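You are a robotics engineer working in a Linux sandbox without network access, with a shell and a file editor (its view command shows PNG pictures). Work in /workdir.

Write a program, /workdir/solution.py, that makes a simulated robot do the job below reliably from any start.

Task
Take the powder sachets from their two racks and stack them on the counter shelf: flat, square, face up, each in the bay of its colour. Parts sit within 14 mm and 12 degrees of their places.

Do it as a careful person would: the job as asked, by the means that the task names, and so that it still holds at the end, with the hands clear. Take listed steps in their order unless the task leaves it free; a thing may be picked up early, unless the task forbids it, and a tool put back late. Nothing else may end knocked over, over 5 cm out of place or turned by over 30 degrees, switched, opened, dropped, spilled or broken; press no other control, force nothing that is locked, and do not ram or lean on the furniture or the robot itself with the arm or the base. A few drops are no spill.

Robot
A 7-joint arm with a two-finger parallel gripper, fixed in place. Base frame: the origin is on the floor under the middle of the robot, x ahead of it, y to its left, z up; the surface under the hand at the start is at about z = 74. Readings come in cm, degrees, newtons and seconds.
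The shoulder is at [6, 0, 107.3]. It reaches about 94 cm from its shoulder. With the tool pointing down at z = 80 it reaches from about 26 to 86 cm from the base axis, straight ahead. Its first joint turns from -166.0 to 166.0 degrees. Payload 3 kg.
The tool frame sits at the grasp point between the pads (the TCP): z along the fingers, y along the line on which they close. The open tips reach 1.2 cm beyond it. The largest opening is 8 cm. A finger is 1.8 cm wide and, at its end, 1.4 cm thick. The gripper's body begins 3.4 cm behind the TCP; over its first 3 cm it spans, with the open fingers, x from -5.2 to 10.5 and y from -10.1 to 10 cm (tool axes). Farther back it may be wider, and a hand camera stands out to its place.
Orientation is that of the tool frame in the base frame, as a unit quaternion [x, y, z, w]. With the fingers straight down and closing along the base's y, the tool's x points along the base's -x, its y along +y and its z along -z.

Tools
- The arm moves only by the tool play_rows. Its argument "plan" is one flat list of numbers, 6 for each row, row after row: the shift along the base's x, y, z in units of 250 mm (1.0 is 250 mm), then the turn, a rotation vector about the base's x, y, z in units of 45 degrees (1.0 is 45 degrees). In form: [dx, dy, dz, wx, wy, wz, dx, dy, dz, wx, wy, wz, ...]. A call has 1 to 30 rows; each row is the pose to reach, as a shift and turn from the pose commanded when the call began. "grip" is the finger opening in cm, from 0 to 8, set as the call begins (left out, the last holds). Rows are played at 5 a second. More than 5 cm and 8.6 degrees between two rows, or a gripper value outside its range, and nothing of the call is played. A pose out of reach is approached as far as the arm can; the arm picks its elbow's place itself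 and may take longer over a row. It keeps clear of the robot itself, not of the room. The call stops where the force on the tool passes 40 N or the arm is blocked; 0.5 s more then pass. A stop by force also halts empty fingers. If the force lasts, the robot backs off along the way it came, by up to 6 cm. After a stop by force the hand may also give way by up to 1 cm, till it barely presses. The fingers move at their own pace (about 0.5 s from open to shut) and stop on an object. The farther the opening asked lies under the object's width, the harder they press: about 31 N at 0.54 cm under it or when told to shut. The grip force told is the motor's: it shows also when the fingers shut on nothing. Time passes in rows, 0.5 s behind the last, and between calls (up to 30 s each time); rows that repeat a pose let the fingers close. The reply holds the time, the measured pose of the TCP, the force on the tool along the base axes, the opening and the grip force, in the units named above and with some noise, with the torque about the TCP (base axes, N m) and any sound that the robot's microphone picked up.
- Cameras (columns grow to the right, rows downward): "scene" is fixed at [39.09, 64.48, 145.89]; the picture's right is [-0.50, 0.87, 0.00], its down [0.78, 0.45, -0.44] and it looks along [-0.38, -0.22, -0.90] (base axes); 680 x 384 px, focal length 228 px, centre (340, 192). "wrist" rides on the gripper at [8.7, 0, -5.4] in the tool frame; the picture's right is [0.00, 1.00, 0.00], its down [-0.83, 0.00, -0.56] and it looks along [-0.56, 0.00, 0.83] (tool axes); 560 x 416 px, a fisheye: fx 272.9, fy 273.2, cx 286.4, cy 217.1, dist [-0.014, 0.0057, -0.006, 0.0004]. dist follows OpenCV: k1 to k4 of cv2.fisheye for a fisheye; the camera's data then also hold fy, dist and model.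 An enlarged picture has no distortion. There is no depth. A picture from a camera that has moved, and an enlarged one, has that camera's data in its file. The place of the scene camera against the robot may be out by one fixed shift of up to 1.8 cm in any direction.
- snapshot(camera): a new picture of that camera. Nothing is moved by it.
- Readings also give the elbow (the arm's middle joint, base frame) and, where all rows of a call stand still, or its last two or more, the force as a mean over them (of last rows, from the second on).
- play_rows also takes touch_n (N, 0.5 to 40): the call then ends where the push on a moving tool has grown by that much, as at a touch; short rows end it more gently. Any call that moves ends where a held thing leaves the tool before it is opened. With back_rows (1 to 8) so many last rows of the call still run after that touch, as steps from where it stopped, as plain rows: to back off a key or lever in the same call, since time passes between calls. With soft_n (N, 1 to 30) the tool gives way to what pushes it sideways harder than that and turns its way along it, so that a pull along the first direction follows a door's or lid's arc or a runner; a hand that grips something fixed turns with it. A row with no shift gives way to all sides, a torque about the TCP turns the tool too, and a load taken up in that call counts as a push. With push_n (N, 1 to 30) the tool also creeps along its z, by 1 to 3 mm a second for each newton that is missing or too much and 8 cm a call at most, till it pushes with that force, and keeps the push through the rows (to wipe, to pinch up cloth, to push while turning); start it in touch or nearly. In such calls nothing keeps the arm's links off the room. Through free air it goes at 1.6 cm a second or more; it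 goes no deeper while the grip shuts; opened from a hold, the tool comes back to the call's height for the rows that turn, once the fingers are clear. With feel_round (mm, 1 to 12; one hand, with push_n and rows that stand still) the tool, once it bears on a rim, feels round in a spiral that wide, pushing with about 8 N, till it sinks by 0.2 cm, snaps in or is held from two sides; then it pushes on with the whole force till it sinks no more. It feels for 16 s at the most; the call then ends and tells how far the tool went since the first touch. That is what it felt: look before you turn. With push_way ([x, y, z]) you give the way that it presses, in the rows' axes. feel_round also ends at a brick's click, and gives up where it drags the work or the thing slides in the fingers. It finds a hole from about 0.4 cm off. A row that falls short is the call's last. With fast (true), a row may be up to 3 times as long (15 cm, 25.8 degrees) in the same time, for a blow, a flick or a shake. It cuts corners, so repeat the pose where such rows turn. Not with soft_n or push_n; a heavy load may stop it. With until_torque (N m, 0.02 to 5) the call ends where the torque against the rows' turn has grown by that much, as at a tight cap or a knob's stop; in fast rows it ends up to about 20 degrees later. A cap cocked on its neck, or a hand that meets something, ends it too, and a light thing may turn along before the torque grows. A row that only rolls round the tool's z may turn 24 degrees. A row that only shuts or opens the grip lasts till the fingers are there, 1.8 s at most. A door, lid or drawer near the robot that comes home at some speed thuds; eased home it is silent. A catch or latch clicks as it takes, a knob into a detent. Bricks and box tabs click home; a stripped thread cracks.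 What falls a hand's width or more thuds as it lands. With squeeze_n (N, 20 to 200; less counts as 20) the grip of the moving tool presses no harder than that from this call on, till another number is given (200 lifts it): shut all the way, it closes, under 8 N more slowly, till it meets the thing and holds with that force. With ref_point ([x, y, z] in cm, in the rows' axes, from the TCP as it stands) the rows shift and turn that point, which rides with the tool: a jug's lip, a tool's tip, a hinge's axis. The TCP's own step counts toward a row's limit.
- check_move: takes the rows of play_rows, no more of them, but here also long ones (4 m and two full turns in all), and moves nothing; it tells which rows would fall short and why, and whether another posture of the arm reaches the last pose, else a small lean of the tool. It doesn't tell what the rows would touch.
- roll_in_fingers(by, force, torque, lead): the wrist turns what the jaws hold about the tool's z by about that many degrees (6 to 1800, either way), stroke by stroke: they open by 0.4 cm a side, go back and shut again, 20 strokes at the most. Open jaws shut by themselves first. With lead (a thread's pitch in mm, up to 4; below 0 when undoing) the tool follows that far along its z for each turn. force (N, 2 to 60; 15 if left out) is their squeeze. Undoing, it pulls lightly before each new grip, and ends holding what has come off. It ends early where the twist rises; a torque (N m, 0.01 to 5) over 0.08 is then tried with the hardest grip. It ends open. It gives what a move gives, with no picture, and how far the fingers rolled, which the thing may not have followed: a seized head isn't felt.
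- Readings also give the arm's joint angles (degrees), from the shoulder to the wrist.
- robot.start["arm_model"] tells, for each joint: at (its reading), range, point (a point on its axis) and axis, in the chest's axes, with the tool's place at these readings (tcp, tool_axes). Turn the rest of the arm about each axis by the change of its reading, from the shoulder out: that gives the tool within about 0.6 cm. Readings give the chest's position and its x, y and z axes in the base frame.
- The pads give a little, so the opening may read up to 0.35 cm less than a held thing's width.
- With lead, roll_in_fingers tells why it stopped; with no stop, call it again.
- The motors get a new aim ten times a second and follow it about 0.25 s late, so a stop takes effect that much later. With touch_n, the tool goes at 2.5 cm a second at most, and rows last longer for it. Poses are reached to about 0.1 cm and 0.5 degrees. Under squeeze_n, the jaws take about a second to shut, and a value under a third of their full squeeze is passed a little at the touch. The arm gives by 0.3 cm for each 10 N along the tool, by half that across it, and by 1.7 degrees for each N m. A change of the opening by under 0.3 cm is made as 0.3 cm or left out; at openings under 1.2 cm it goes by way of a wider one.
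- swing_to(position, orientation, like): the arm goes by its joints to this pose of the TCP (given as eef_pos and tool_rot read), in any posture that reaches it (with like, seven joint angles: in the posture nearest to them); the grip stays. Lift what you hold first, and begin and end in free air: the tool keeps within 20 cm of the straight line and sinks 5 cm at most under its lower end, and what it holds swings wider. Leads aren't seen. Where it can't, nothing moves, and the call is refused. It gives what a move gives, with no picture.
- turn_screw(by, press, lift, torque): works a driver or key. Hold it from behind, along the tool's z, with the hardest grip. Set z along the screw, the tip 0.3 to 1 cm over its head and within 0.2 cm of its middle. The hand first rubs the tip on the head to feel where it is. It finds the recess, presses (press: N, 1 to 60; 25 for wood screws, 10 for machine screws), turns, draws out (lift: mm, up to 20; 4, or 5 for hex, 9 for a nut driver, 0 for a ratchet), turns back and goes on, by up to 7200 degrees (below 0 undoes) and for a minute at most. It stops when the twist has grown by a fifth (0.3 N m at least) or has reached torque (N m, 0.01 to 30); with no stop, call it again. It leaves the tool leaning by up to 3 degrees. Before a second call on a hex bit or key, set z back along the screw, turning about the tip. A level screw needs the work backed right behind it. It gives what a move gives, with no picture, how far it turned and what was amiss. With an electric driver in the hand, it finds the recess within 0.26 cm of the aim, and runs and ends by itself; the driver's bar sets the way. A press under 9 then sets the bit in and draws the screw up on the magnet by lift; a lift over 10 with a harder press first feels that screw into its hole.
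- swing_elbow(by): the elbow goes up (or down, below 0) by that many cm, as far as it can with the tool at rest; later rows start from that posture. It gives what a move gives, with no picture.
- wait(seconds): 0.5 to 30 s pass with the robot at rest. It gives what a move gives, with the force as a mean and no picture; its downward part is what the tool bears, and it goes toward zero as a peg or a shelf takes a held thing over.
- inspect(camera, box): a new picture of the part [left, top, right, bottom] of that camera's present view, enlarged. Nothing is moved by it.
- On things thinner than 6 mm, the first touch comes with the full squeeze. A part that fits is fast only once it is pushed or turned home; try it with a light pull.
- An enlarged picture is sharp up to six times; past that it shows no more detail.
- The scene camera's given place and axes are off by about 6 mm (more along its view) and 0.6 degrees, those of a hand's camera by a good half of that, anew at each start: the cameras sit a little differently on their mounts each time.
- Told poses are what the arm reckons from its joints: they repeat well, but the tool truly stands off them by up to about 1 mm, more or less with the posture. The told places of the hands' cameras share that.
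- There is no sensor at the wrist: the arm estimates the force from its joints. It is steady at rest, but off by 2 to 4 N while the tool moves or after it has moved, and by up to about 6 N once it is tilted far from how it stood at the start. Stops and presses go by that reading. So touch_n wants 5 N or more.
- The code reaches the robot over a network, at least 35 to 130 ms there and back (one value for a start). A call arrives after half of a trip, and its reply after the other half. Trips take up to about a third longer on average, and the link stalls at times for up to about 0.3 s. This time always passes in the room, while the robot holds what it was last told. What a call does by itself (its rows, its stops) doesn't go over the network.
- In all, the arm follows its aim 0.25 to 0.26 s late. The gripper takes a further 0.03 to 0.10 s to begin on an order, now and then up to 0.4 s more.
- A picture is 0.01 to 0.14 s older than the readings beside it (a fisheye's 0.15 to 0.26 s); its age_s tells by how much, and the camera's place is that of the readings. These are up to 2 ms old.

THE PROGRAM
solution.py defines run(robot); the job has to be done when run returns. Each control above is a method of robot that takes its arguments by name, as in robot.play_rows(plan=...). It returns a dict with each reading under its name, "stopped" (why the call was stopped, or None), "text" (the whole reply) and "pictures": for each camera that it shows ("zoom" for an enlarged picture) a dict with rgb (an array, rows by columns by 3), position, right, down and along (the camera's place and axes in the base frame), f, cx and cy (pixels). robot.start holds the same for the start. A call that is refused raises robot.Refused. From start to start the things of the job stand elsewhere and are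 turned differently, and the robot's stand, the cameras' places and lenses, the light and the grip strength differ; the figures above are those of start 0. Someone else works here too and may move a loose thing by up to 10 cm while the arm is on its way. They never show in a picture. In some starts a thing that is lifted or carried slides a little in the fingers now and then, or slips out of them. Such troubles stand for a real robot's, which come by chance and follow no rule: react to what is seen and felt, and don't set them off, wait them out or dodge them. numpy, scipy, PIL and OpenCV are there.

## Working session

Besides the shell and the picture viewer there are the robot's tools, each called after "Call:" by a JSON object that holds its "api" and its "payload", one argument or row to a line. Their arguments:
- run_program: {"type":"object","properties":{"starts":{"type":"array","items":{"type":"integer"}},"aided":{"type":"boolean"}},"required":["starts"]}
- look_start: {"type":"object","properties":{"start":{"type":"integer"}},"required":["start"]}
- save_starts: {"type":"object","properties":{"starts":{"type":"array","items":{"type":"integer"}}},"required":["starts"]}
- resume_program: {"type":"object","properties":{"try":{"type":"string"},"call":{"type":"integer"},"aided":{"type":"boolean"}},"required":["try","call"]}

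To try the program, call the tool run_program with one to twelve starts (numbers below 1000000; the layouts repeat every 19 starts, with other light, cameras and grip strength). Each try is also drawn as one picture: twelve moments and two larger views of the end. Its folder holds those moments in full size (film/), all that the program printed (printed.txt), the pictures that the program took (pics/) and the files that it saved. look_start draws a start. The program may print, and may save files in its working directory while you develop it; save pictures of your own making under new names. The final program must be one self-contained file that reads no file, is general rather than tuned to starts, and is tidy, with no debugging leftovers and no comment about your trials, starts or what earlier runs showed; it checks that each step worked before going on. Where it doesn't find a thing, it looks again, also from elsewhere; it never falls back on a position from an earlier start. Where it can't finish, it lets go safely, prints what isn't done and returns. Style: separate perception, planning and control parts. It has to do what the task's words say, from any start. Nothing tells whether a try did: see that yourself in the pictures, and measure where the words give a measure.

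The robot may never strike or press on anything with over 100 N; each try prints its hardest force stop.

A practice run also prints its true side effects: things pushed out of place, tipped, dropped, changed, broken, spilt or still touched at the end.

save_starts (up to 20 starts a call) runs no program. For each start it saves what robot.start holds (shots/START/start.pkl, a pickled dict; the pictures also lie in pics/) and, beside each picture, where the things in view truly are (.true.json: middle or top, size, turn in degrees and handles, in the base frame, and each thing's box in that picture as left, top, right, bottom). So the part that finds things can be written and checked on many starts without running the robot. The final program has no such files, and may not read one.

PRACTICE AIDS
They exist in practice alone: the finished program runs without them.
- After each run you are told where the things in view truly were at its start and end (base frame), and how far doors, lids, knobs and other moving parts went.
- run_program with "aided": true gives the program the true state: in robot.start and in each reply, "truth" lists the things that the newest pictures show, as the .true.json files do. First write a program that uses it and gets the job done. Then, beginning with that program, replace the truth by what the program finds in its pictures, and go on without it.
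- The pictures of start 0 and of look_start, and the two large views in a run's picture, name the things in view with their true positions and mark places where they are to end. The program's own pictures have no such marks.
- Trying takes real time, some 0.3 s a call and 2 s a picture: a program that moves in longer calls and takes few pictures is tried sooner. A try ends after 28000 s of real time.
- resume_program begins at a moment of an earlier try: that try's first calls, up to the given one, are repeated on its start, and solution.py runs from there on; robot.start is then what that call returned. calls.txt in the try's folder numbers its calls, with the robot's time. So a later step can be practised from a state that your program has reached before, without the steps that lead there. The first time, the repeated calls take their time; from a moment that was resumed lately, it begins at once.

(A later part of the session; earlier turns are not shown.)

```bash
cd /workdir && ls && ls src dev && wc -l src/* && cat src/00_head.py src/10_shapes.py src/20_view.py
```

```text
dev
pics
runs
shots
solution.py
src
src_v1
src_v2
src_v3
src_v4
start0
dev:
acc.py
base.py
build.sh
cam.py
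drops.py
e1.py
e2.py
e3.py
e4.py
e5.py
falls.py
h1.py
h2.py
h3.py
h4.py
h5.py
h6.py
h7.py
harness.py
k1.py
k2.py
kin.py
last.sh
lib.py
mkres.py
mkset.py
mont.py
res.sh
shelves.pkl
sum.sh
x1.py
x2.py
x3.py
x4.py
x5.py
y1.py
y10.py
y11.py
y12.py
y2.py
y3.py
y4.py
y5.py
y6.py
y7.py
y8.py
y9.py

src:
00_head.py
10_shapes.py
20_view.py
30_read.py
35_stray.py
40_plan.py
50_control.py
60_job.py
   17 src/00_head.py
  275 src/10_shapes.py
  231 src/20_view.py
  116 src/30_read.py
   95 src/35_stray.py
  343 src/40_plan.py
   96 src/50_control.py
  439 src/60_job.py
 1612 total
"""Stack the powder sachets from their two racks in the bays of the counter shelf.

A sachet is wider than the gripper opens, so it is pinched by its faces at the
top edge, stood on its lower edge beside one wall of its bay, and then tipped
over with a finger under it until it lies face up.

Parts: shapes, perception, planning, control, the job.  Units: cm, degrees, N.
"""
from dataclasses import dataclass, field, replace
from itertools import chain, product, takewhile

import cv2
import numpy as np
from scipy.ndimage import map_coordinates, uniform_filter1d
from scipy.optimize import least_squares
from scipy.spatial.transform import Rotation

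# =============================================================================
# Shapes
# =============================================================================

TABLE = 74.0
UP = np.array([0.0, 0.0, 1.0])
BOTH = np.array([-1.0, 1.0])
COLOURS = ("orange", "purple", "green")
SIDES = {1: "left", -1: "right"}

LENGTH, WIDTH, THICK = 15.5, 9.6, 1.4           # a sachet: x along it, y toward its name band
BEVEL = 2.3                                     # over which it thins out toward a short edge
BAND_HALF, BAND_NEAR, BAND_FAR = 6.8, 1.8, 4.15
LAYER = 1.45                                    # what each sachet adds to a stack

SLOTS, PITCH, SLOT_WIDTH = 9, 3.5, 1.7          # a rack: x runs along its slots' row
RACK_HALF, BLOCK_HALF = 16.3, 8.15
RACK_FLOOR, RACK_TOP = 74.5, 79.5
SACHET_TOP = RACK_FLOOR + WIDTH

BAYS, BAY_PITCH, WALL = 3, 12.0, 0.6            # the shelf: x runs from lip to back wall
BAY_DEEP, BAY_WIDE = 8.6, 5.7                   # half the inside of a bay
SHELF_FLOOR, LIP_TOP, WALL_TOP, BACK_TOP = 74.8, 76.5, 84.3, 85.0
WALL_KNEE = 1.7                                 # where the dividers' slope ends
LABEL_HALF, LABEL_LOW, LABEL_HIGH = 4.5, 81.0, 84.0

PALM, TIP = 3.4, 1.2                            # the hand's body behind, its tips beyond the TCP
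FINGER_HALF, FINGER_THICK = 0.9, 1.4
PINCH = 2.0                                     # how far under a sachet's top edge the TCP takes it


def turn(axis, degrees):
    return Rotation.from_rotvec(np.radians(degrees) * np.asarray(axis, float)).as_matrix()


def wrap(degrees):
    return (degrees + 180.0) % 360.0 - 180.0


def angle_of(cosine):
    return np.degrees(np.arccos(np.clip(cosine, -1, 1)))


def apart(pose, other):
    """Whether two poses on the table (x, y, yaw) differ by more than the errors of seeing them."""
    return np.hypot(*(pose - other)[:2]) > 1.5 or abs(wrap(pose[2] - other[2])) > 4.0


@dataclass
class Frame:
    """A place and its axes (columns) in the base frame."""
    origin: np.ndarray
    axes: np.ndarray

    @staticmethod
    def on_table(pose):
        """The frame of a thing that stands at (x, y, yaw); heights stay absolute."""
        return Frame(np.array([pose[0], pose[1], 0.0]), turn(UP, pose[2]))

    def to_base(self, points):
        return np.asarray(points, float) @ self.axes.T + self.origin

    def to_local(self, points):
        return (np.asarray(points, float) - self.origin) @ self.axes

    def place(self, solids):
        """Solids given in this frame, in the base frame."""
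        normals = [solid[:, :3] @ self.axes.T for solid in solids]
        return [np.c_[normal, solid[:, 3] + normal @ self.origin] for normal, solid in zip(normals, solids)]

    def shifted(self, shift):
        return Frame(self.origin + shift, self.axes)

    def turn_to(self, other):
        return Rotation.from_matrix(other.axes @ self.axes.T).as_rotvec(degrees=True)

    def toward(self, other, share):
        """The frame at that share of the straight way to the other."""
        return Frame(self.origin + share * (other.origin - self.origin), turn(self.turn_to(other), share) @ self.axes)


def box(x, y, z):
    """A solid as six half-spaces (normal, offset), from its three ranges."""
    return np.array([[-1, 0, 0, -min(x)], [1, 0, 0, max(x)], [0, -1, 0, -min(y)],
                     [0, 1, 0, max(y)], [0, 0, -1, -min(z)], [0, 0, 1, max(z)]], float)


def grid(*ranges):
    return np.stack(np.meshgrid(*ranges, indexing="ij"), -1)


def along_edges(edges, spacing):
    """Sample points on line segments, with the direction of the segment at each."""
    points, tangents = [], []
    for a, b in np.array(edges, float):
        length = np.linalg.norm(b - a)
        count = max(2, int(length / spacing))
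        points.append(a + np.outer((np.arange(count) + 0.5) / count, b - a))
        tangents.append(np.tile((b - a) / length, (count, 1)))
    return np.vstack(points), np.vstack(tangents)


@dataclass
class Sachet:
    colour: str
    facing: int         # its printed face looks along (+1) or against (-1) the rack's x


UNREAD = Sachet("unread", 0)


@dataclass
class Rack:
    pose: np.ndarray    # x, y, yaw
    side: int           # left (+1) or right (-1) of the shelf
    slots: list = field(default_factory=lambda: [UNREAD] * SLOTS)
    drawn: float = 0.0  # how far the robot has drawn it in
    BRIGHT_TOPS, LEAST_OUTLINE = False, 0.4
    PERIOD = (PITCH, 0.0, 0.0)

    def __str__(self):
        return f"the {SIDES[self.side]} rack"

    def filled(self):
        return [slot for slot, sachet in enumerate(self.slots) if sachet]

    def known(self):
        return [slot for slot in self.filled() if self.slots[slot] is not UNREAD]

    @staticmethod
    def slot_x(slot):
        return (slot - (SLOTS - 1) / 2) * PITCH

    @staticmethod
    def tints():
        """The range of its colours' distances from the table's grey."""
        return 0.25, np.inf

    def blocks(self):
        sides = [self.slot_x(k) + s * SLOT_WIDTH / 2 for k in range(SLOTS) for s in (-1, 1)]
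        return np.reshape([-RACK_HALF] + sides + [RACK_HALF], (-1, 2))

    def solids(self):
        solids = [box(x, (-BLOCK_HALF, BLOCK_HALF), (TABLE, RACK_TOP)) for x in self.blocks()]
        solids.append(box((-RACK_HALF, RACK_HALF), (-BLOCK_HALF, BLOCK_HALF), (TABLE, RACK_FLOOR)))
        return solids + [self.content(slot) for slot in self.filled()]

    def content(self, slot):
        return box(self.slot_x(slot) + 0.5 * BOTH, LENGTH / 2 * BOTH, (RACK_FLOOR, SACHET_TOP))

    def patches(self, colour):
        """The solids that show that colour's hue, and how strongly."""
        wood = [(box(RACK_HALF * BOTH, BLOCK_HALF * BOTH, (TABLE, RACK_TOP)), 0.35 * (colour == "orange"))]
        return wood + [(self.content(slot), 0.5) for slot in self.filled() if self.slots[slot].colour == colour]

    def edges(self):
        y, z = BLOCK_HALF, RACK_TOP
        sides = [((x, -y, z), (x, y, z)) for x in self.blocks().ravel()]
        ends = [((a + 0.2, s * y, z), (b - 0.2, s * y, z)) for a, b in self.blocks() for s in (-1, 1)]
        feet = [((-RACK_HALF, s * y, TABLE), (RACK_HALF, s * y, TABLE)) for s in (-1, 1)]
        return along_edges(sides + ends + ends + feet, 0.8)

    def outline(self):
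        corners = list(grid((-RACK_HALF, RACK_HALF), (-BLOCK_HALF, BLOCK_HALF), (TABLE, RACK_TOP)).reshape(-1, 3))
        corners += [(self.slot_x(k), s * LENGTH / 2, SACHET_TOP) for k in self.filled() for s in (-1, 1)]
        return np.array(corners)


@dataclass
class Shelf:
    pose: np.ndarray
    colours: list = field(default_factory=list)
    counts: list = field(default_factory=lambda: [0] * BAYS)
    BRIGHT_TOPS, LEAST_OUTLINE = True, 0.15
    PERIOD = (0.0, BAY_PITCH, 0.0)

    def __str__(self):
        return "the shelf"

    @staticmethod
    def bay_y(bay):
        return (1 - bay) * BAY_PITCH

    @staticmethod
    def bay_at(y):
        return int(np.clip(np.rint(1 - y / BAY_PITCH), 0, BAYS - 1))

    def tints(self):
        return 0.06, np.inf if any(self.counts) else 0.3

    def level(self, bay):
        return SHELF_FLOOR + LAYER * self.counts[bay]

    def solids(self):
        deep, wide = BAY_DEEP + WALL, 1.5 * BAY_PITCH + WALL / 2
        solids = [box((-deep, deep), (-wide, wide), (TABLE, SHELF_FLOOR)),
                  box((-deep, -BAY_DEEP), (-wide, wide), (TABLE, LIP_TOP)),
                  box((BAY_DEEP, deep), (-wide, wide), (TABLE, BACK_TOP))]
        slope = np.array([LIP_TOP - WALL_TOP, 0, WALL_KNEE + BAY_DEEP])
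        slope /= np.linalg.norm(slope)
        for y in BAY_PITCH * np.arange(-1.5, 2):
            divider = box((-BAY_DEEP, BAY_DEEP), (y - WALL / 2, y + WALL / 2), (TABLE, WALL_TOP))
            solids.append(np.vstack([divider, np.append(slope, slope @ (WALL_KNEE, 0, WALL_TOP))]))
        return solids + [self.stack(bay) for bay in range(BAYS)]

    def stack(self, bay):
        return box(8.2 * BOTH, self.bay_y(bay) + 5.3 * BOTH, (TABLE, self.level(bay)))

    def patches(self, colour):
        """The solids that show that colour's hue, and how strongly."""
        bay = self.colours.index(colour)
        y = self.bay_y(bay)
        label = box((BAY_DEEP, BAY_DEEP + WALL), y + LABEL_HALF * BOTH, (LABEL_LOW, LABEL_HIGH))
        band = box(BAND_HALF * BOTH, (y + BAND_NEAR - 0.6, y + BAND_FAR - 0.6), (TABLE, self.level(bay)))
        return [(label, 1.0)] + ([(self.stack(bay), 0.65), (band, 0.1)] if self.counts[bay] else [])

    def edges(self):
        """The rims of the walls' tops, each running with its top on the left."""
        deep, wide = BAY_DEEP + WALL, 1.5 * BAY_PITCH + WALL / 2
        edges = [((x, -s * wide, z), (x, s * wide, z)) for x, z, s in
                 ((-deep, LIP_TOP, -1), (-BAY_DEEP, LIP_TOP, 1), (BAY_DEEP, BACK_TOP, -1), (deep, BACK_TOP, 1))]
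        for y in BAY_PITCH * np.arange(-1.5, 2):
            for s in (-1, 1):
                side = y - s * WALL / 2
                line = [(-BAY_DEEP, side, LIP_TOP), (WALL_KNEE, side, WALL_TOP), (BAY_DEEP, side, WALL_TOP)][::s]
                edges += [line[:2], line[1:]]
        return along_edges(edges, 0.7)

    def outline(self):
        deep, wide = BAY_DEEP + WALL, 1.5 * BAY_PITCH + WALL / 2
        profile = ((-deep, TABLE), (-deep, LIP_TOP), (WALL_KNEE, WALL_TOP), (deep, BACK_TOP), (deep, TABLE))
        return np.array([(x, y, z) for x, z in profile for y in (-wide, wide)])


@dataclass
class Beyond:
    """Room behind the shelf or outside a rack, where other things may stand."""
    pose: np.ndarray
    solid: np.ndarray

    @staticmethod
    def all_round(shelf, racks):
        slope = np.array([-0.77, 0.0, 0.64])
        behind = np.vstack([box((0, 60), 60 * BOTH, (TABLE, 101)), np.append(slope, slope @ (14, 0, TABLE))])
        outside = [Beyond(rack.pose, box(40 * BOTH, (12 * rack.side, 60 * rack.side), (TABLE, 98))) for rack in racks]
        return [Beyond(shelf.pose, behind), *outside]

    def solids(self):
        return [self.solid]

    @staticmethod
    def patches(colour):
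        return []


@dataclass
class Hold:
    """How a sachet sits in the fingers."""
    face: int               # its printed face looks along (+1) or against (-1) the tool's y
    span: float = WIDTH     # from the held edge to the far one
    depth: float = PINCH    # of the TCP under the held edge
    offset: float = 0.0     # of its middle along the tool's x


def solids_of(things):
    return [solid for thing in things for solid in Frame.on_table(thing.pose).place(thing.solids())]


def hand_solids(opening):
    """The hand as its own camera sees it, in the tool frame."""
    fingers = [box((-1.3, 1.3), (s * (opening / 2 - 0.2), s * (opening / 2 + 3.0)), (-4, TIP + 0.2)) for s in (-1, 1)]
    return fingers + [box((-3.2, 3.2), (-11, 11), (-12, -PALM + 0.3))]



# =============================================================================
# Perception
# =============================================================================

SURE = 0.55     # the support from which a fitted pose is believed


def first_hit(eye, points, solids):
    """The share of the way from the eye to each of the points that is free of the convex solids."""
    rays = points - eye
    free = np.ones(rays.shape[:-1])
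    for solid in solids:
        room = solid[:, 3] - 0.04 - solid[:, :3] @ eye
        rate = rays @ solid[:, :3].T
        rate[np.abs(rate) < 1e-9] = 1e-9
        cut = room / rate
        enter = np.where(rate < 0, cut, 0).max(-1).clip(0)
        free = np.where(enter < np.where(rate > 0, cut, 1).min(-1), np.minimum(free, enter), free)
    return free


class View:
    """A picture of the hand camera.  `mount` is the camera's error: turn (rad) and shift."""

    def __init__(self, picture, tool, hand, mount):
        self.rgb = np.asarray(picture["rgb"], np.float32)
        self.log = np.log(cv2.GaussianBlur(self.rgb, (0, 0), 0.8) + 12.0)
        self.focal = np.array([picture["f"], picture.get("fy", picture["f"])])
        self.centre = np.array([picture["cx"], picture["cy"]])
        self.dist = picture["dist"]
        self.told = Frame(np.array(picture["position"], float),
                          np.array([picture["right"], picture["down"], picture["along"]], float).T)
        self.tool, self.hand = tool, hand
        chroma = -np.diff(self.log, axis=-1)
        plain = chroma[(np.abs(chroma - (0.06, 0.15)) < 0.25).all(-1) & (self.rgb.min(-1) > 40)]
        self.grey = np.percentile(plain, 25, axis=0) if len(plain) > 1000 else np.array([0.05, 0.1])
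        self.remount(mount)

    def remount(self, mount):
        self.camera = Frame(self.told.to_base(mount[3:]), self.told.axes @ Rotation.from_rotvec(mount[:3]).as_matrix())

    def project(self, points):
        local = self.camera.to_local(points)
        radius = np.hypot(local[..., 0], local[..., 1]) + 1e-9
        angle = np.arctan2(radius, local[..., 2])
        bent = angle * np.polyval([*self.dist[::-1], 1.0], np.minimum(angle, 1.3) ** 2)
        return self.centre + self.focal * local[..., :2] * (bent / radius)[..., None]

    def sees(self, points, things=()):
        """Which points are inside the picture and not behind the hand or one of the things."""
        pixels = self.project(points)
        seen = (pixels > 3).all(-1) & (pixels < np.array(self.rgb.shape[1::-1]) - 4).all(-1)
        seen &= np.linalg.norm((pixels - self.centre) / self.focal, axis=-1) < 1.0
        seen[seen] = first_hit(self.camera.origin, points[seen], self.tool.place(self.hand) + solids_of(things)) == 1
        return seen

    @staticmethod
    def read(image, pixels):
        where = [pixels[..., 1], pixels[..., 0]]
        return np.stack([map_coordinates(image[..., c], where, order=1, mode="nearest") for c in range(3)], -1)

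    def colours(self, points):
        """Brightness (a logarithm) and chroma (red to green, green to blue, against grey) at the points."""
        log = self.read(self.log, self.project(points))
        return log.max(-1), -np.diff(log, axis=-1) - self.grey


class EdgeMatch:
    """The edge strength across each visible edge point of a thing, at its assumed pose."""
    STEP = 0.5

    def __init__(self, view, thing, others, reach):
        frame = Frame.on_table(thing.pose)
        local, tangents = thing.edges()
        seen = view.sees(frame.to_base(local), [thing, *others])
        self.view, self.local = view, local[seen]
        points = frame.to_base(self.local)
        self.pixels = view.project(points)
        along = view.project(frame.to_base(self.local + 0.05 * tangents[seen])) - self.pixels
        along /= np.linalg.norm(along, axis=1, keepdims=True) + 1e-9
        self.normals = along[:, ::-1] * (1, -1)
        self.slopes = np.stack([(self.offsets(thing.pose + step) / 0.02) for step in 0.02 * np.eye(3)], -1)
        span = np.abs(self.slopes) @ reach
        self.half = int((min(span.max(initial=0), 60) + 6) / self.STEP)
        across = self.STEP * np.arange(-self.half, self.half + 1)
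        line = self.pixels[:, None] + across[:, None] * self.normals[:, None]
        colour = np.mean([view.read(view.log, line + k * along[:, None]) for k in (-2, 0, 2)], 0)
        gradient = np.gradient(colour, self.STEP, axis=1)
        self.strength = np.linalg.norm(gradient, axis=-1)
        if thing.BRIGHT_TOPS:
            self.strength *= gradient.sum(-1) > -0.3 * self.strength

    def offsets(self, pose):
        """How far the edges move in the picture, across themselves, if the thing is at `pose`."""
        moved = self.view.project(Frame.on_table(pose).to_base(self.local))
        return ((moved - self.pixels) * self.normals).sum(-1)

    def best_shift(self, reach):
        """The change of pose, within reach, that lays the most edges onto edges of the picture."""
        capped = self.strength / (self.strength + 0.06)
        sharp = capped - uniform_filter1d(capped, 17, axis=1)
        shifts = grid(*[np.arange(-r, r + 1e-6, s) for r, s in zip(reach, (0.15, 0.15, 0.6))]).reshape(-1, 3)
        score = np.zeros(len(shifts))
        for profile, slope in zip(sharp, self.slopes):
            index = np.rint(shifts @ slope / self.STEP).astype(int) + self.half
            score += profile[np.clip(index, 0, 2 * self.half)]
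        return shifts[score.argmax()]

    def lock(self, window):
        """Take for each point the strongest edge within `window` pixels."""
        width = int(window / self.STEP)
        part = self.strength[:, self.half - width:self.half + width + 1]
        best = part.argmax(1)
        inner = np.clip(best, 1, 2 * width - 1)
        left, peak, right = (part[np.arange(len(part)), inner + k] for k in (-1, 0, 1))
        fine = 0.5 * (right - left) / np.maximum(2 * peak - left - right, 1e-6)
        self.found = (inner - width + np.clip(fine, -1, 1)) * self.STEP
        self.weight = (best == inner) * (peak > 0.02) * peak / (peak + 0.05)
        return self

    def misfit(self, pose):
        return self.weight * (self.offsets(pose) - self.found)

    def support(self, pose):
        """The share of the edge points that have an edge of the picture right under them."""
        hits = (self.weight > 0) & (np.abs(self.offsets(pose) - self.found) < 1.0)
        return hits.sum() / max(len(hits), 80)


def fit_edges(view, thing, others):
    """Move the thing's pose onto its edges in the picture; gives the support for the new pose."""
    reach = (1.5, 1.5, 4.2)
    thing.pose = thing.pose + EdgeMatch(view, thing, others, reach).best_shift(reach)
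    for window in (3.0, 2.5):
        match, prior = EdgeMatch(view, thing, others, np.zeros(3)).lock(window), thing.pose
        thing.pose = least_squares(lambda pose: np.append(match.misfit(pose), pose - prior), prior,
                                   loss="cauchy", f_scale=0.4, diff_step=1e-6).x
    return match.support(thing.pose)


def calibrate(views, shelf):
    """Find the hand camera's mounting error, and the shelf's pose, from views all round it."""
    spread = np.array([0.006] * 3 + [0.3] * 3)
    guess = np.append(np.zeros(6), shelf.pose)

    def misfit(values):
        for view in views:
            view.remount(values[:6])
        return np.concatenate([match.misfit(values[6:]) for match in matches] + [values[:6] / spread])

    for reach, window in ((1.5, 5.5), (0.9, 5.5), (0.6, 4.0), (0, 4.0), (0, 2.5), (0, 2.5)):
        matches = []
        for view in views:
            shelf.pose = guess[6:]
            if reach:
                within = reach * np.array([1.0, 1.0, 2.0])
                shelf.pose = shelf.pose + EdgeMatch(view, shelf, (), within).best_shift(within)
            matches.append(EdgeMatch(view, shelf, (), np.zeros(3)).lock(window))
        guess = least_squares(misfit, guess, loss="soft_l1", f_scale=0.4, x_scale=np.append(spread, (1, 1, 3))).x
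        misfit(guess)
    shelf.pose = guess[6:]
    return guess[:6], min(match.support(shelf.pose) for match in matches)


def silhouette(view, thing):
    """The thing's outline, cast from the camera onto the level of the racks' tops."""
    rays = Frame.on_table(thing.pose).to_base(thing.outline()) - view.camera.origin
    cast = view.camera.origin + rays * (RACK_TOP - view.camera.origin[2]) / rays[:, 2:]
    return cv2.convexHull(cast[:, :2].astype(np.float32))[:, 0]


def outline_matches(view, thing, others, radius, yaws):
    """Poses near the thing's at which its outline encloses tint and is ringed by grey, best first."""
    cell, span = 0.5, 30.0
    steps = np.arange(-radius - span, radius + span + cell / 2, cell)
    points = grid(thing.pose[0] + steps, thing.pose[1] + steps, [RACK_TOP])[:, :, 0]
    tint = np.linalg.norm(view.colours(points)[1], axis=-1)
    least, most = thing.tints()
    evidence = np.clip(np.minimum(2 * (tint / least - 1), 4 * (1 - tint / most)), -1, 1) * view.sees(points)
    evidence = np.ascontiguousarray(evidence.T, np.float32)
    for other in others:
        cv2.fillConvexPoly(evidence, np.int32(np.rint((silhouette(view, other) - points[0, 0, :2]) / cell)), 0.0)
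    found = []
    for yaw in yaws:
        inside = np.zeros((int(2 * span / cell) + 1,) * 2, np.float32)
        outline = silhouette(view, replace(thing, pose=np.append(thing.pose[:2], yaw)))
        cv2.fillConvexPoly(inside, np.int32(np.rint((outline - thing.pose[:2] + span) / cell)), 1.0)
        ring = cv2.dilate(inside, np.ones((7, 7))) - inside
        score = cv2.matchTemplate(evidence, inside / inside.sum() - 0.5 * ring / ring.sum(), cv2.TM_CCORR)
        for _ in range(3):
            _, best, _, where = cv2.minMaxLoc(score)
            found.append((best, np.append(thing.pose[:2] + np.array(where) * cell - radius, yaw)))
            cv2.circle(score, where, int(12 / cell), -9.0, -1)
    return sorted(found, key=lambda match: -match[0])


def best_fit(view, thing, others, poses):
    """Fit the thing's edges from each of the poses; gives the support and pose of the fit whose outline matches too."""
    found = [(0.0, 0.0, thing.pose)]
    for pose in poses:
        guess = replace(thing, pose=pose)
        support = fit_edges(view, guess, others)
        outline = outline_matches(view, guess, others, 0.0, guess.pose[2:])[0][0]
        if outline > thing.LEAST_OUTLINE:
            found.append((support + outline, support, guess.pose))
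    return max(found, key=lambda match: match[0])[1:]


def search(view, thing, others, radius, swing):
    """Look for the thing within `radius` and `swing` of its pose; gives the support and the pose found."""
    seeds, poses = [], []
    for score, pose in outline_matches(view, thing, others, radius, thing.pose[2] + np.arange(-swing, swing + 1, 5.0)):
        if score > 0.3 and all(np.hypot(*(pose - old)[:2]) > 8 or abs(pose[2] - old[2]) > 20 for old in seeds):
            seeds.append(pose)
    for pose in seeds[:4]:
        for near in (6.0, 2.0):
            yaws = pose[2] + near * np.arange(-2, 2.1, 0.4)
            pose = outline_matches(view, replace(thing, pose=pose), others, near, yaws)[0][1]
        poses += [pose + k * turn(UP, pose[2]) @ thing.PERIOD for k in (-1, 0, 1)]
    return best_fit(view, thing, others, poses)


def track(view, thing, others):
    """The pose of a thing that was seen before, or None if the view doesn't show it plainly."""
    outlined = outline_matches(view, thing, others, 11.0, thing.pose[2:])[0][1]
    support, pose = best_fit(view, thing, others, [thing.pose, outlined])
    if support < SURE or apart(pose, thing.pose):
        support, pose = search(view, thing, others, 13.0, 35.0)
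    return pose if support > SURE else None
```

```bash
cd /workdir && cat src/30_read.py src/35_stray.py
```

```text
HUES = np.array([(0.693, 0.721), (0.668, -0.744), (-0.164, 0.986)])     # of COLOURS, as directions of chroma


def colour_votes(view, points):
    """For each colour, the share of the points that clearly have its hue."""
    chroma = view.colours(points.reshape(-1, 3))[1]
    along = chroma @ HUES.T
    clear = along.max(1) > 0.35
    return np.bincount(along.argmax(1)[clear], minlength=len(COLOURS)) / max(len(chroma), 1)


def lettering(view, points, seen):
    """The contrast along rows of points 1 mm apart: high on the name band, low on a sachet's back."""
    brightness = view.read(view.log, view.project(points)).mean(-1)
    detail = brightness - uniform_filter1d(brightness, 21, axis=-1)
    return np.sqrt(np.mean(detail[seen] ** 2))


def read_bays(view, shelf):
    """The colour of each bay's label, or None unless all three are plain to see."""
    colours = []
    for bay in range(BAYS):
        label = grid([BAY_DEEP], shelf.bay_y(bay) + np.linspace(-0.8, 0.8, 15) * LABEL_HALF,
                     np.linspace(LABEL_LOW + 0.6, LABEL_HIGH - 0.6, 4))
        votes = colour_votes(view, Frame.on_table(shelf.pose).to_base(label))
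        colours.append(COLOURS[votes.argmax()] if votes.max() > 0.6 else None)
    return colours if set(colours) == set(COLOURS) else None


def read_slot(view, rack, slot):
    """Votes for the colour of the sachet in the slot, and a vote (-1 to 1) for its facing."""
    frame, x = Frame.on_table(rack.pose), rack.slot_x(slot)
    aside = frame.to_local(view.camera.origin)[0] - x
    top = grid([x], np.arange(-7.4, 7.5, 0.2), SACHET_TOP - np.arange(0, 0.35, 0.1))
    ends = grid([x], np.outer([-1, 1], np.arange(6.6, 7.6, 0.15)).ravel(), SACHET_TOP - np.arange(0.2, 2, 0.15))
    seams = frame.to_base(np.vstack([top.reshape(-1, 3), ends.reshape(-1, 3)]))
    votes = colour_votes(view, seams[view.sees(seams)])
    band = grid([x + 0.52 * np.sign(aside)], np.arange(-4.5, 4.5, 0.1), SACHET_TOP - np.arange(1.3, 2.8, 0.15))
    band = frame.to_base(band[0].swapaxes(0, 1))
    seen = view.sees(band, [rack])
    if abs(aside) < 5 or seen.mean() < 0.8:
        return votes, 0.0
    return votes, np.sign(aside) * np.clip((lettering(view, band, seen) - 0.085) / 0.03, -1, 1)


def read_slots(view, rack):
    return [read_slot(view, rack, slot) for slot in range(SLOTS)]


def judge_slots(readings):
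    """What each slot holds, by the votes of several views; UNREAD where they don't make it plain."""
    sachets = []
    for slot in zip(*readings):
        votes, facing = (np.sum(column, 0) for column in zip(*slot))
        plain = abs(facing) > 0.8 and np.diff(np.sort(votes))[-1] > 0.65
        sachets.append(Sachet(COLOURS[votes.argmax()], int(np.sign(facing))) if plain else UNREAD)
    return sachets


def slot_filled(view, rack, slot):
    """Whether a slot, seen from above, shows the print and folds of a sachet rather than bare wood."""
    frame = Frame.on_table(rack.pose)
    side = np.sign(frame.to_local(view.camera.origin)[1])
    strip = grid(rack.slot_x(slot) + np.arange(-0.7, 0.71, 0.1), side * np.arange(-2.5, 6.5, 0.1), [SACHET_TOP - 2])
    log = view.read(view.log, view.project(frame.to_base(strip[:, :, 0])))
    detail = np.sqrt(np.mean((log - uniform_filter1d(log, 31, axis=1)) ** 2, axis=(1, 2)))
    return detail.max() + np.sqrt(np.diff(log, axis=-1).var(1).sum(-1)).max() > 0.23


def pinched_right(view, colour):
    """Whether the fingers are on a seam of that colour, with the rack's side where it should be from there."""
    seam = view.tool.to_base(grid(np.arange(3.5, 7, 0.05), np.arange(-0.25, 0.26, 0.05), [-PINCH]))
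    side = grid(BLOCK_HALF + np.array([-1.0, 1.0]), [-2, -1.75, -1.5, 1.5, 1.75, 2], [view.tool.origin[2] - RACK_TOP])
    wood, counter = np.linalg.norm(view.colours(view.tool.to_base(side[:, :, 0]))[1], axis=-1).mean(1)
    return colour_votes(view, seam)[COLOURS.index(colour)] > 0.08 and wood > counter + 0.1


def match_band(views, shelf, bay, level):
    """How well, and at which pose in the bay, the colourless name band of a sachet lying on `level` fits."""
    cell, slack = 0.1, 30
    xs, ys = (cell * np.arange(-half - slack, half + slack + 1) for half in np.rint([LENGTH, WIDTH] / np.array(2 * cell)))
    x, y = np.meshgrid(np.abs(xs[slack:-slack]), ys[slack:-slack], indexing="ij")
    band = (x < BAND_HALF) & (y > BAND_NEAR) & (y < BAND_FAR)
    ring = (x < BAND_HALF + 0.6) & (y > BAND_NEAR - 0.5) & (y < BAND_FAR + 0.4) & ~band
    weight = np.where(x > BAND_HALF - 0.6, 3.0, 1.0)
    pattern = weight * ring / weight[ring].sum() - weight * band / weight[band].sum()
    points = grid(xs, ys, [level + 0.75 * THICK])[:, :, 0]
    hue, found = HUES[COLOURS.index(shelf.colours[bay])], []
    for yaw in np.add.outer((0, 180), np.arange(-15, 15.1, 1.5)).ravel():
        in_bay = Frame.on_table(shelf.pose).to_base(Frame.on_table((0, shelf.bay_y(bay), yaw)).to_base(points))
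        tint = np.mean([np.clip(4 * view.colours(in_bay)[1] @ hue - 0.8, 0, 1) for view in views], 0)
        score = cv2.matchTemplate(np.float32(tint), np.float32(pattern), cv2.TM_CCORR)
        shift = cell * (np.array(np.unravel_index(score.argmax(), score.shape)) - slack)
        found.append((score.max(), np.append(turn(UP, yaw)[:2, :2] @ shift, wrap(2 * yaw) / 2)))
    return max(found, key=lambda match: match[0])


def read_top(view, shelf, bay):
    """The pose in its bay of the top sachet, or None unless it has the bay's colour and lies flat and face up."""
    level = shelf.level(bay) - LAYER
    score, pose = match_band([view], shelf, bay, level)
    raised = match_band([view], shelf, bay, level + 2 * LAYER)[0]
    return pose if score > max(0.55, raised) else None


def stack_grown(views, shelf, bay):
    """Whether one more sachet than counted lies face up in a bay, by the parallax between opposite views."""
    counted, grown = (match_band(views, shelf, bay, shelf.level(bay) - k * LAYER)[0] for k in (1.4, 0.4))
    return grown > max(0.55, counted)


def floor_bare(view, shelf, bay):
    floor = grid(np.arange(-7, 7.1, 0.5), shelf.bay_y(bay) + np.arange(-4.5, 4.6, 0.5), [SHELF_FLOOR])
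    return colour_votes(view, Frame.on_table(shelf.pose).to_base(floor)).sum() < 0.04


class Relief:
    """The heights at which the rays from an eye to the table's points first meet one of the things."""
    CELL, SPAN = 0.3, 48.0

    def __init__(self, eye, things):
        self.eye, self.corner = eye, eye[:2] - self.SPAN
        steps = np.arange(0, 2 * self.SPAN, self.CELL)
        self.table = grid(self.corner[0] + steps, self.corner[1] + steps, [TABLE])[:, :, 0]
        self.height = self.hit_height(solids_of(things))

    @staticmethod
    def from_above(spot, things):
        return Relief(np.append(spot[:2], 1e4), things)

    def hit_height(self, solids):
        return self.eye[2] + first_hit(self.eye, self.table, solids) * (TABLE - self.eye[2])

    def cells(self, points):
        rays = points - self.eye
        cast = self.eye[:2] + rays[..., :2] * (TABLE - self.eye[2]) / rays[..., 2:]
        index = np.clip(np.rint((cast - self.corner) / self.CELL).astype(int), 0, len(self.table) - 1)
        return index[..., 0], index[..., 1]

    def clearance(self, points):
        return points[..., 2] - self.height[self.cells(points)]


class HueMap(Relief):
    """How strongly a view shows a colour's hue, and how far that is from what the known things would show."""

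    def __init__(self, view, things, colour):
        super().__init__(view.camera.origin, things)
        along = view.colours(self.table)[1] @ HUES.T
        shown = np.clip(along.max(-1), 0, 1) * (along.argmax(-1) == COLOURS.index(colour))
        expected = np.zeros_like(shown)
        for thing in things:
            for solid, hue in thing.patches(colour):
                expected[self.hit_height(Frame.on_table(thing.pose).place([solid])) > np.maximum(self.height - 0.2, TABLE)] = hue
        self.shown, self.surprise = (cv2.GaussianBlur(image, (0, 0), 1.3) for image in (shown, (shown - expected) ** 2 - shown ** 2))
        self.height[~view.sees(self.table)] = np.inf
        self.height[[0, -1]] = self.height[:, [0, -1]] = np.inf

    def gain(self, points, hues):
        """How much better the view is explained if the points have these hues."""
        cells = self.cells(points)
        return (self.surprise[cells] + hues * (2 * self.shown[cells] - hues)) * (points[..., 2] > self.height[cells] - 0.3)


def sachet_print():
    """Points all over a sachet, and the strength of its hue there on its face and on its back."""
    points = grid(np.linspace(-1, 1, 33)[1::2] * LENGTH / 2, np.linspace(-1, 1, 21)[1::2] * WIDTH / 2, [0.0]).reshape(-1, 3)
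    x, y, _ = points.T

    def within(half_x, low_y, high_y):
        return np.clip(half_x - np.abs(x) + 0.5, 0, 1) * np.clip(np.minimum(y - low_y, high_y - y) + 0.5, 0, 1)

    face = 0.8 - 0.2 * within(BAND_HALF, -3.8, BAND_NEAR) - 0.8 * within(BAND_HALF, BAND_NEAR, BAND_FAR)
    return points, face, 0.8 - 0.52 * within(6.3, -3.2, 3.2)


def explained(maps, relief, centres, axes):
    """How much of the views' colour a sachet explains in each of these poses; less if it floats or is inside something."""
    local, face, back = sachet_print()
    points = centres[:, None] + local @ axes.swapaxes(1, 2)
    clearance = relief.clearance(points)
    score = 0.3 * clearance.clip(-1, 0).mean(1) - 0.05 * (clearance.min(1) - 1.5).clip(0)
    for hue_map in maps:
        rays = hue_map.eye - centres
        facing = (rays * axes[:, :, 2]).sum(1) / rays[:, 2]
        area = (np.abs(facing) + 0.05) * ((hue_map.eye[2] - TABLE) / rays[:, 2]) ** 2
        surface = points + (0.25 * THICK * np.sign(facing)[:, None] * axes[:, :, 2])[:, None]
        score += area * hue_map.gain(surface, np.where(facing[:, None] > 0, face, back)).mean(1) / len(maps)
    return score


def fit_stray(maps, relief):
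    """The score and frame (z out of its face) of the sachet that best explains the maps, by a random search."""
    x, y, _ = relief.eye
    spots = grid(x + np.arange(-30, 31), y + np.arange(-30, 31), np.arange(TABLE + 0.7, 92)).reshape(-1, 3)
    gains = [np.mean([hue_map.gain(spots, hue) for hue_map in maps], 0) for hue in (0.28, 0.7)]
    chance = np.max(gains, 0).clip(1e-3) ** 2 * (relief.clearance(spots) < WIDTH)
    random = np.random.default_rng(0)
    centres = random.choice(spots, 4096, p=chance / chance.sum()) + random.normal(0, 1.5, (4096, 3))
    turns = Rotation.random(4096, random)
    flips = Rotation.from_rotvec(np.pi * np.vstack([np.eye(3), np.zeros((12, 3))]))
    scores = explained(maps, relief, centres, turns.as_matrix())
    for step, kept in zip(np.geomspace(2.0, 0.12, 36), np.geomspace(300, 2, 36).astype(int)):
        parents = np.argsort(-scores)[:kept].repeat(1500 // kept)
        noise = step * random.normal(size=(len(parents), 6)) * random.random((len(parents), 1))
        centres = centres[parents] + noise[:, :3]
        turns = Rotation.from_rotvec(noise[:, 3:] / 5) * turns[parents] * flips[random.integers(15, size=len(parents))]
        scores = explained(maps, relief, centres, turns.as_matrix()).reshape(kept, -1)
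        scores = np.where(scores == scores.max(1, keepdims=True), scores, -9).ravel()
    best = scores.argmax()
    return scores[best], Frame(centres[best], turns[best].as_matrix())
```

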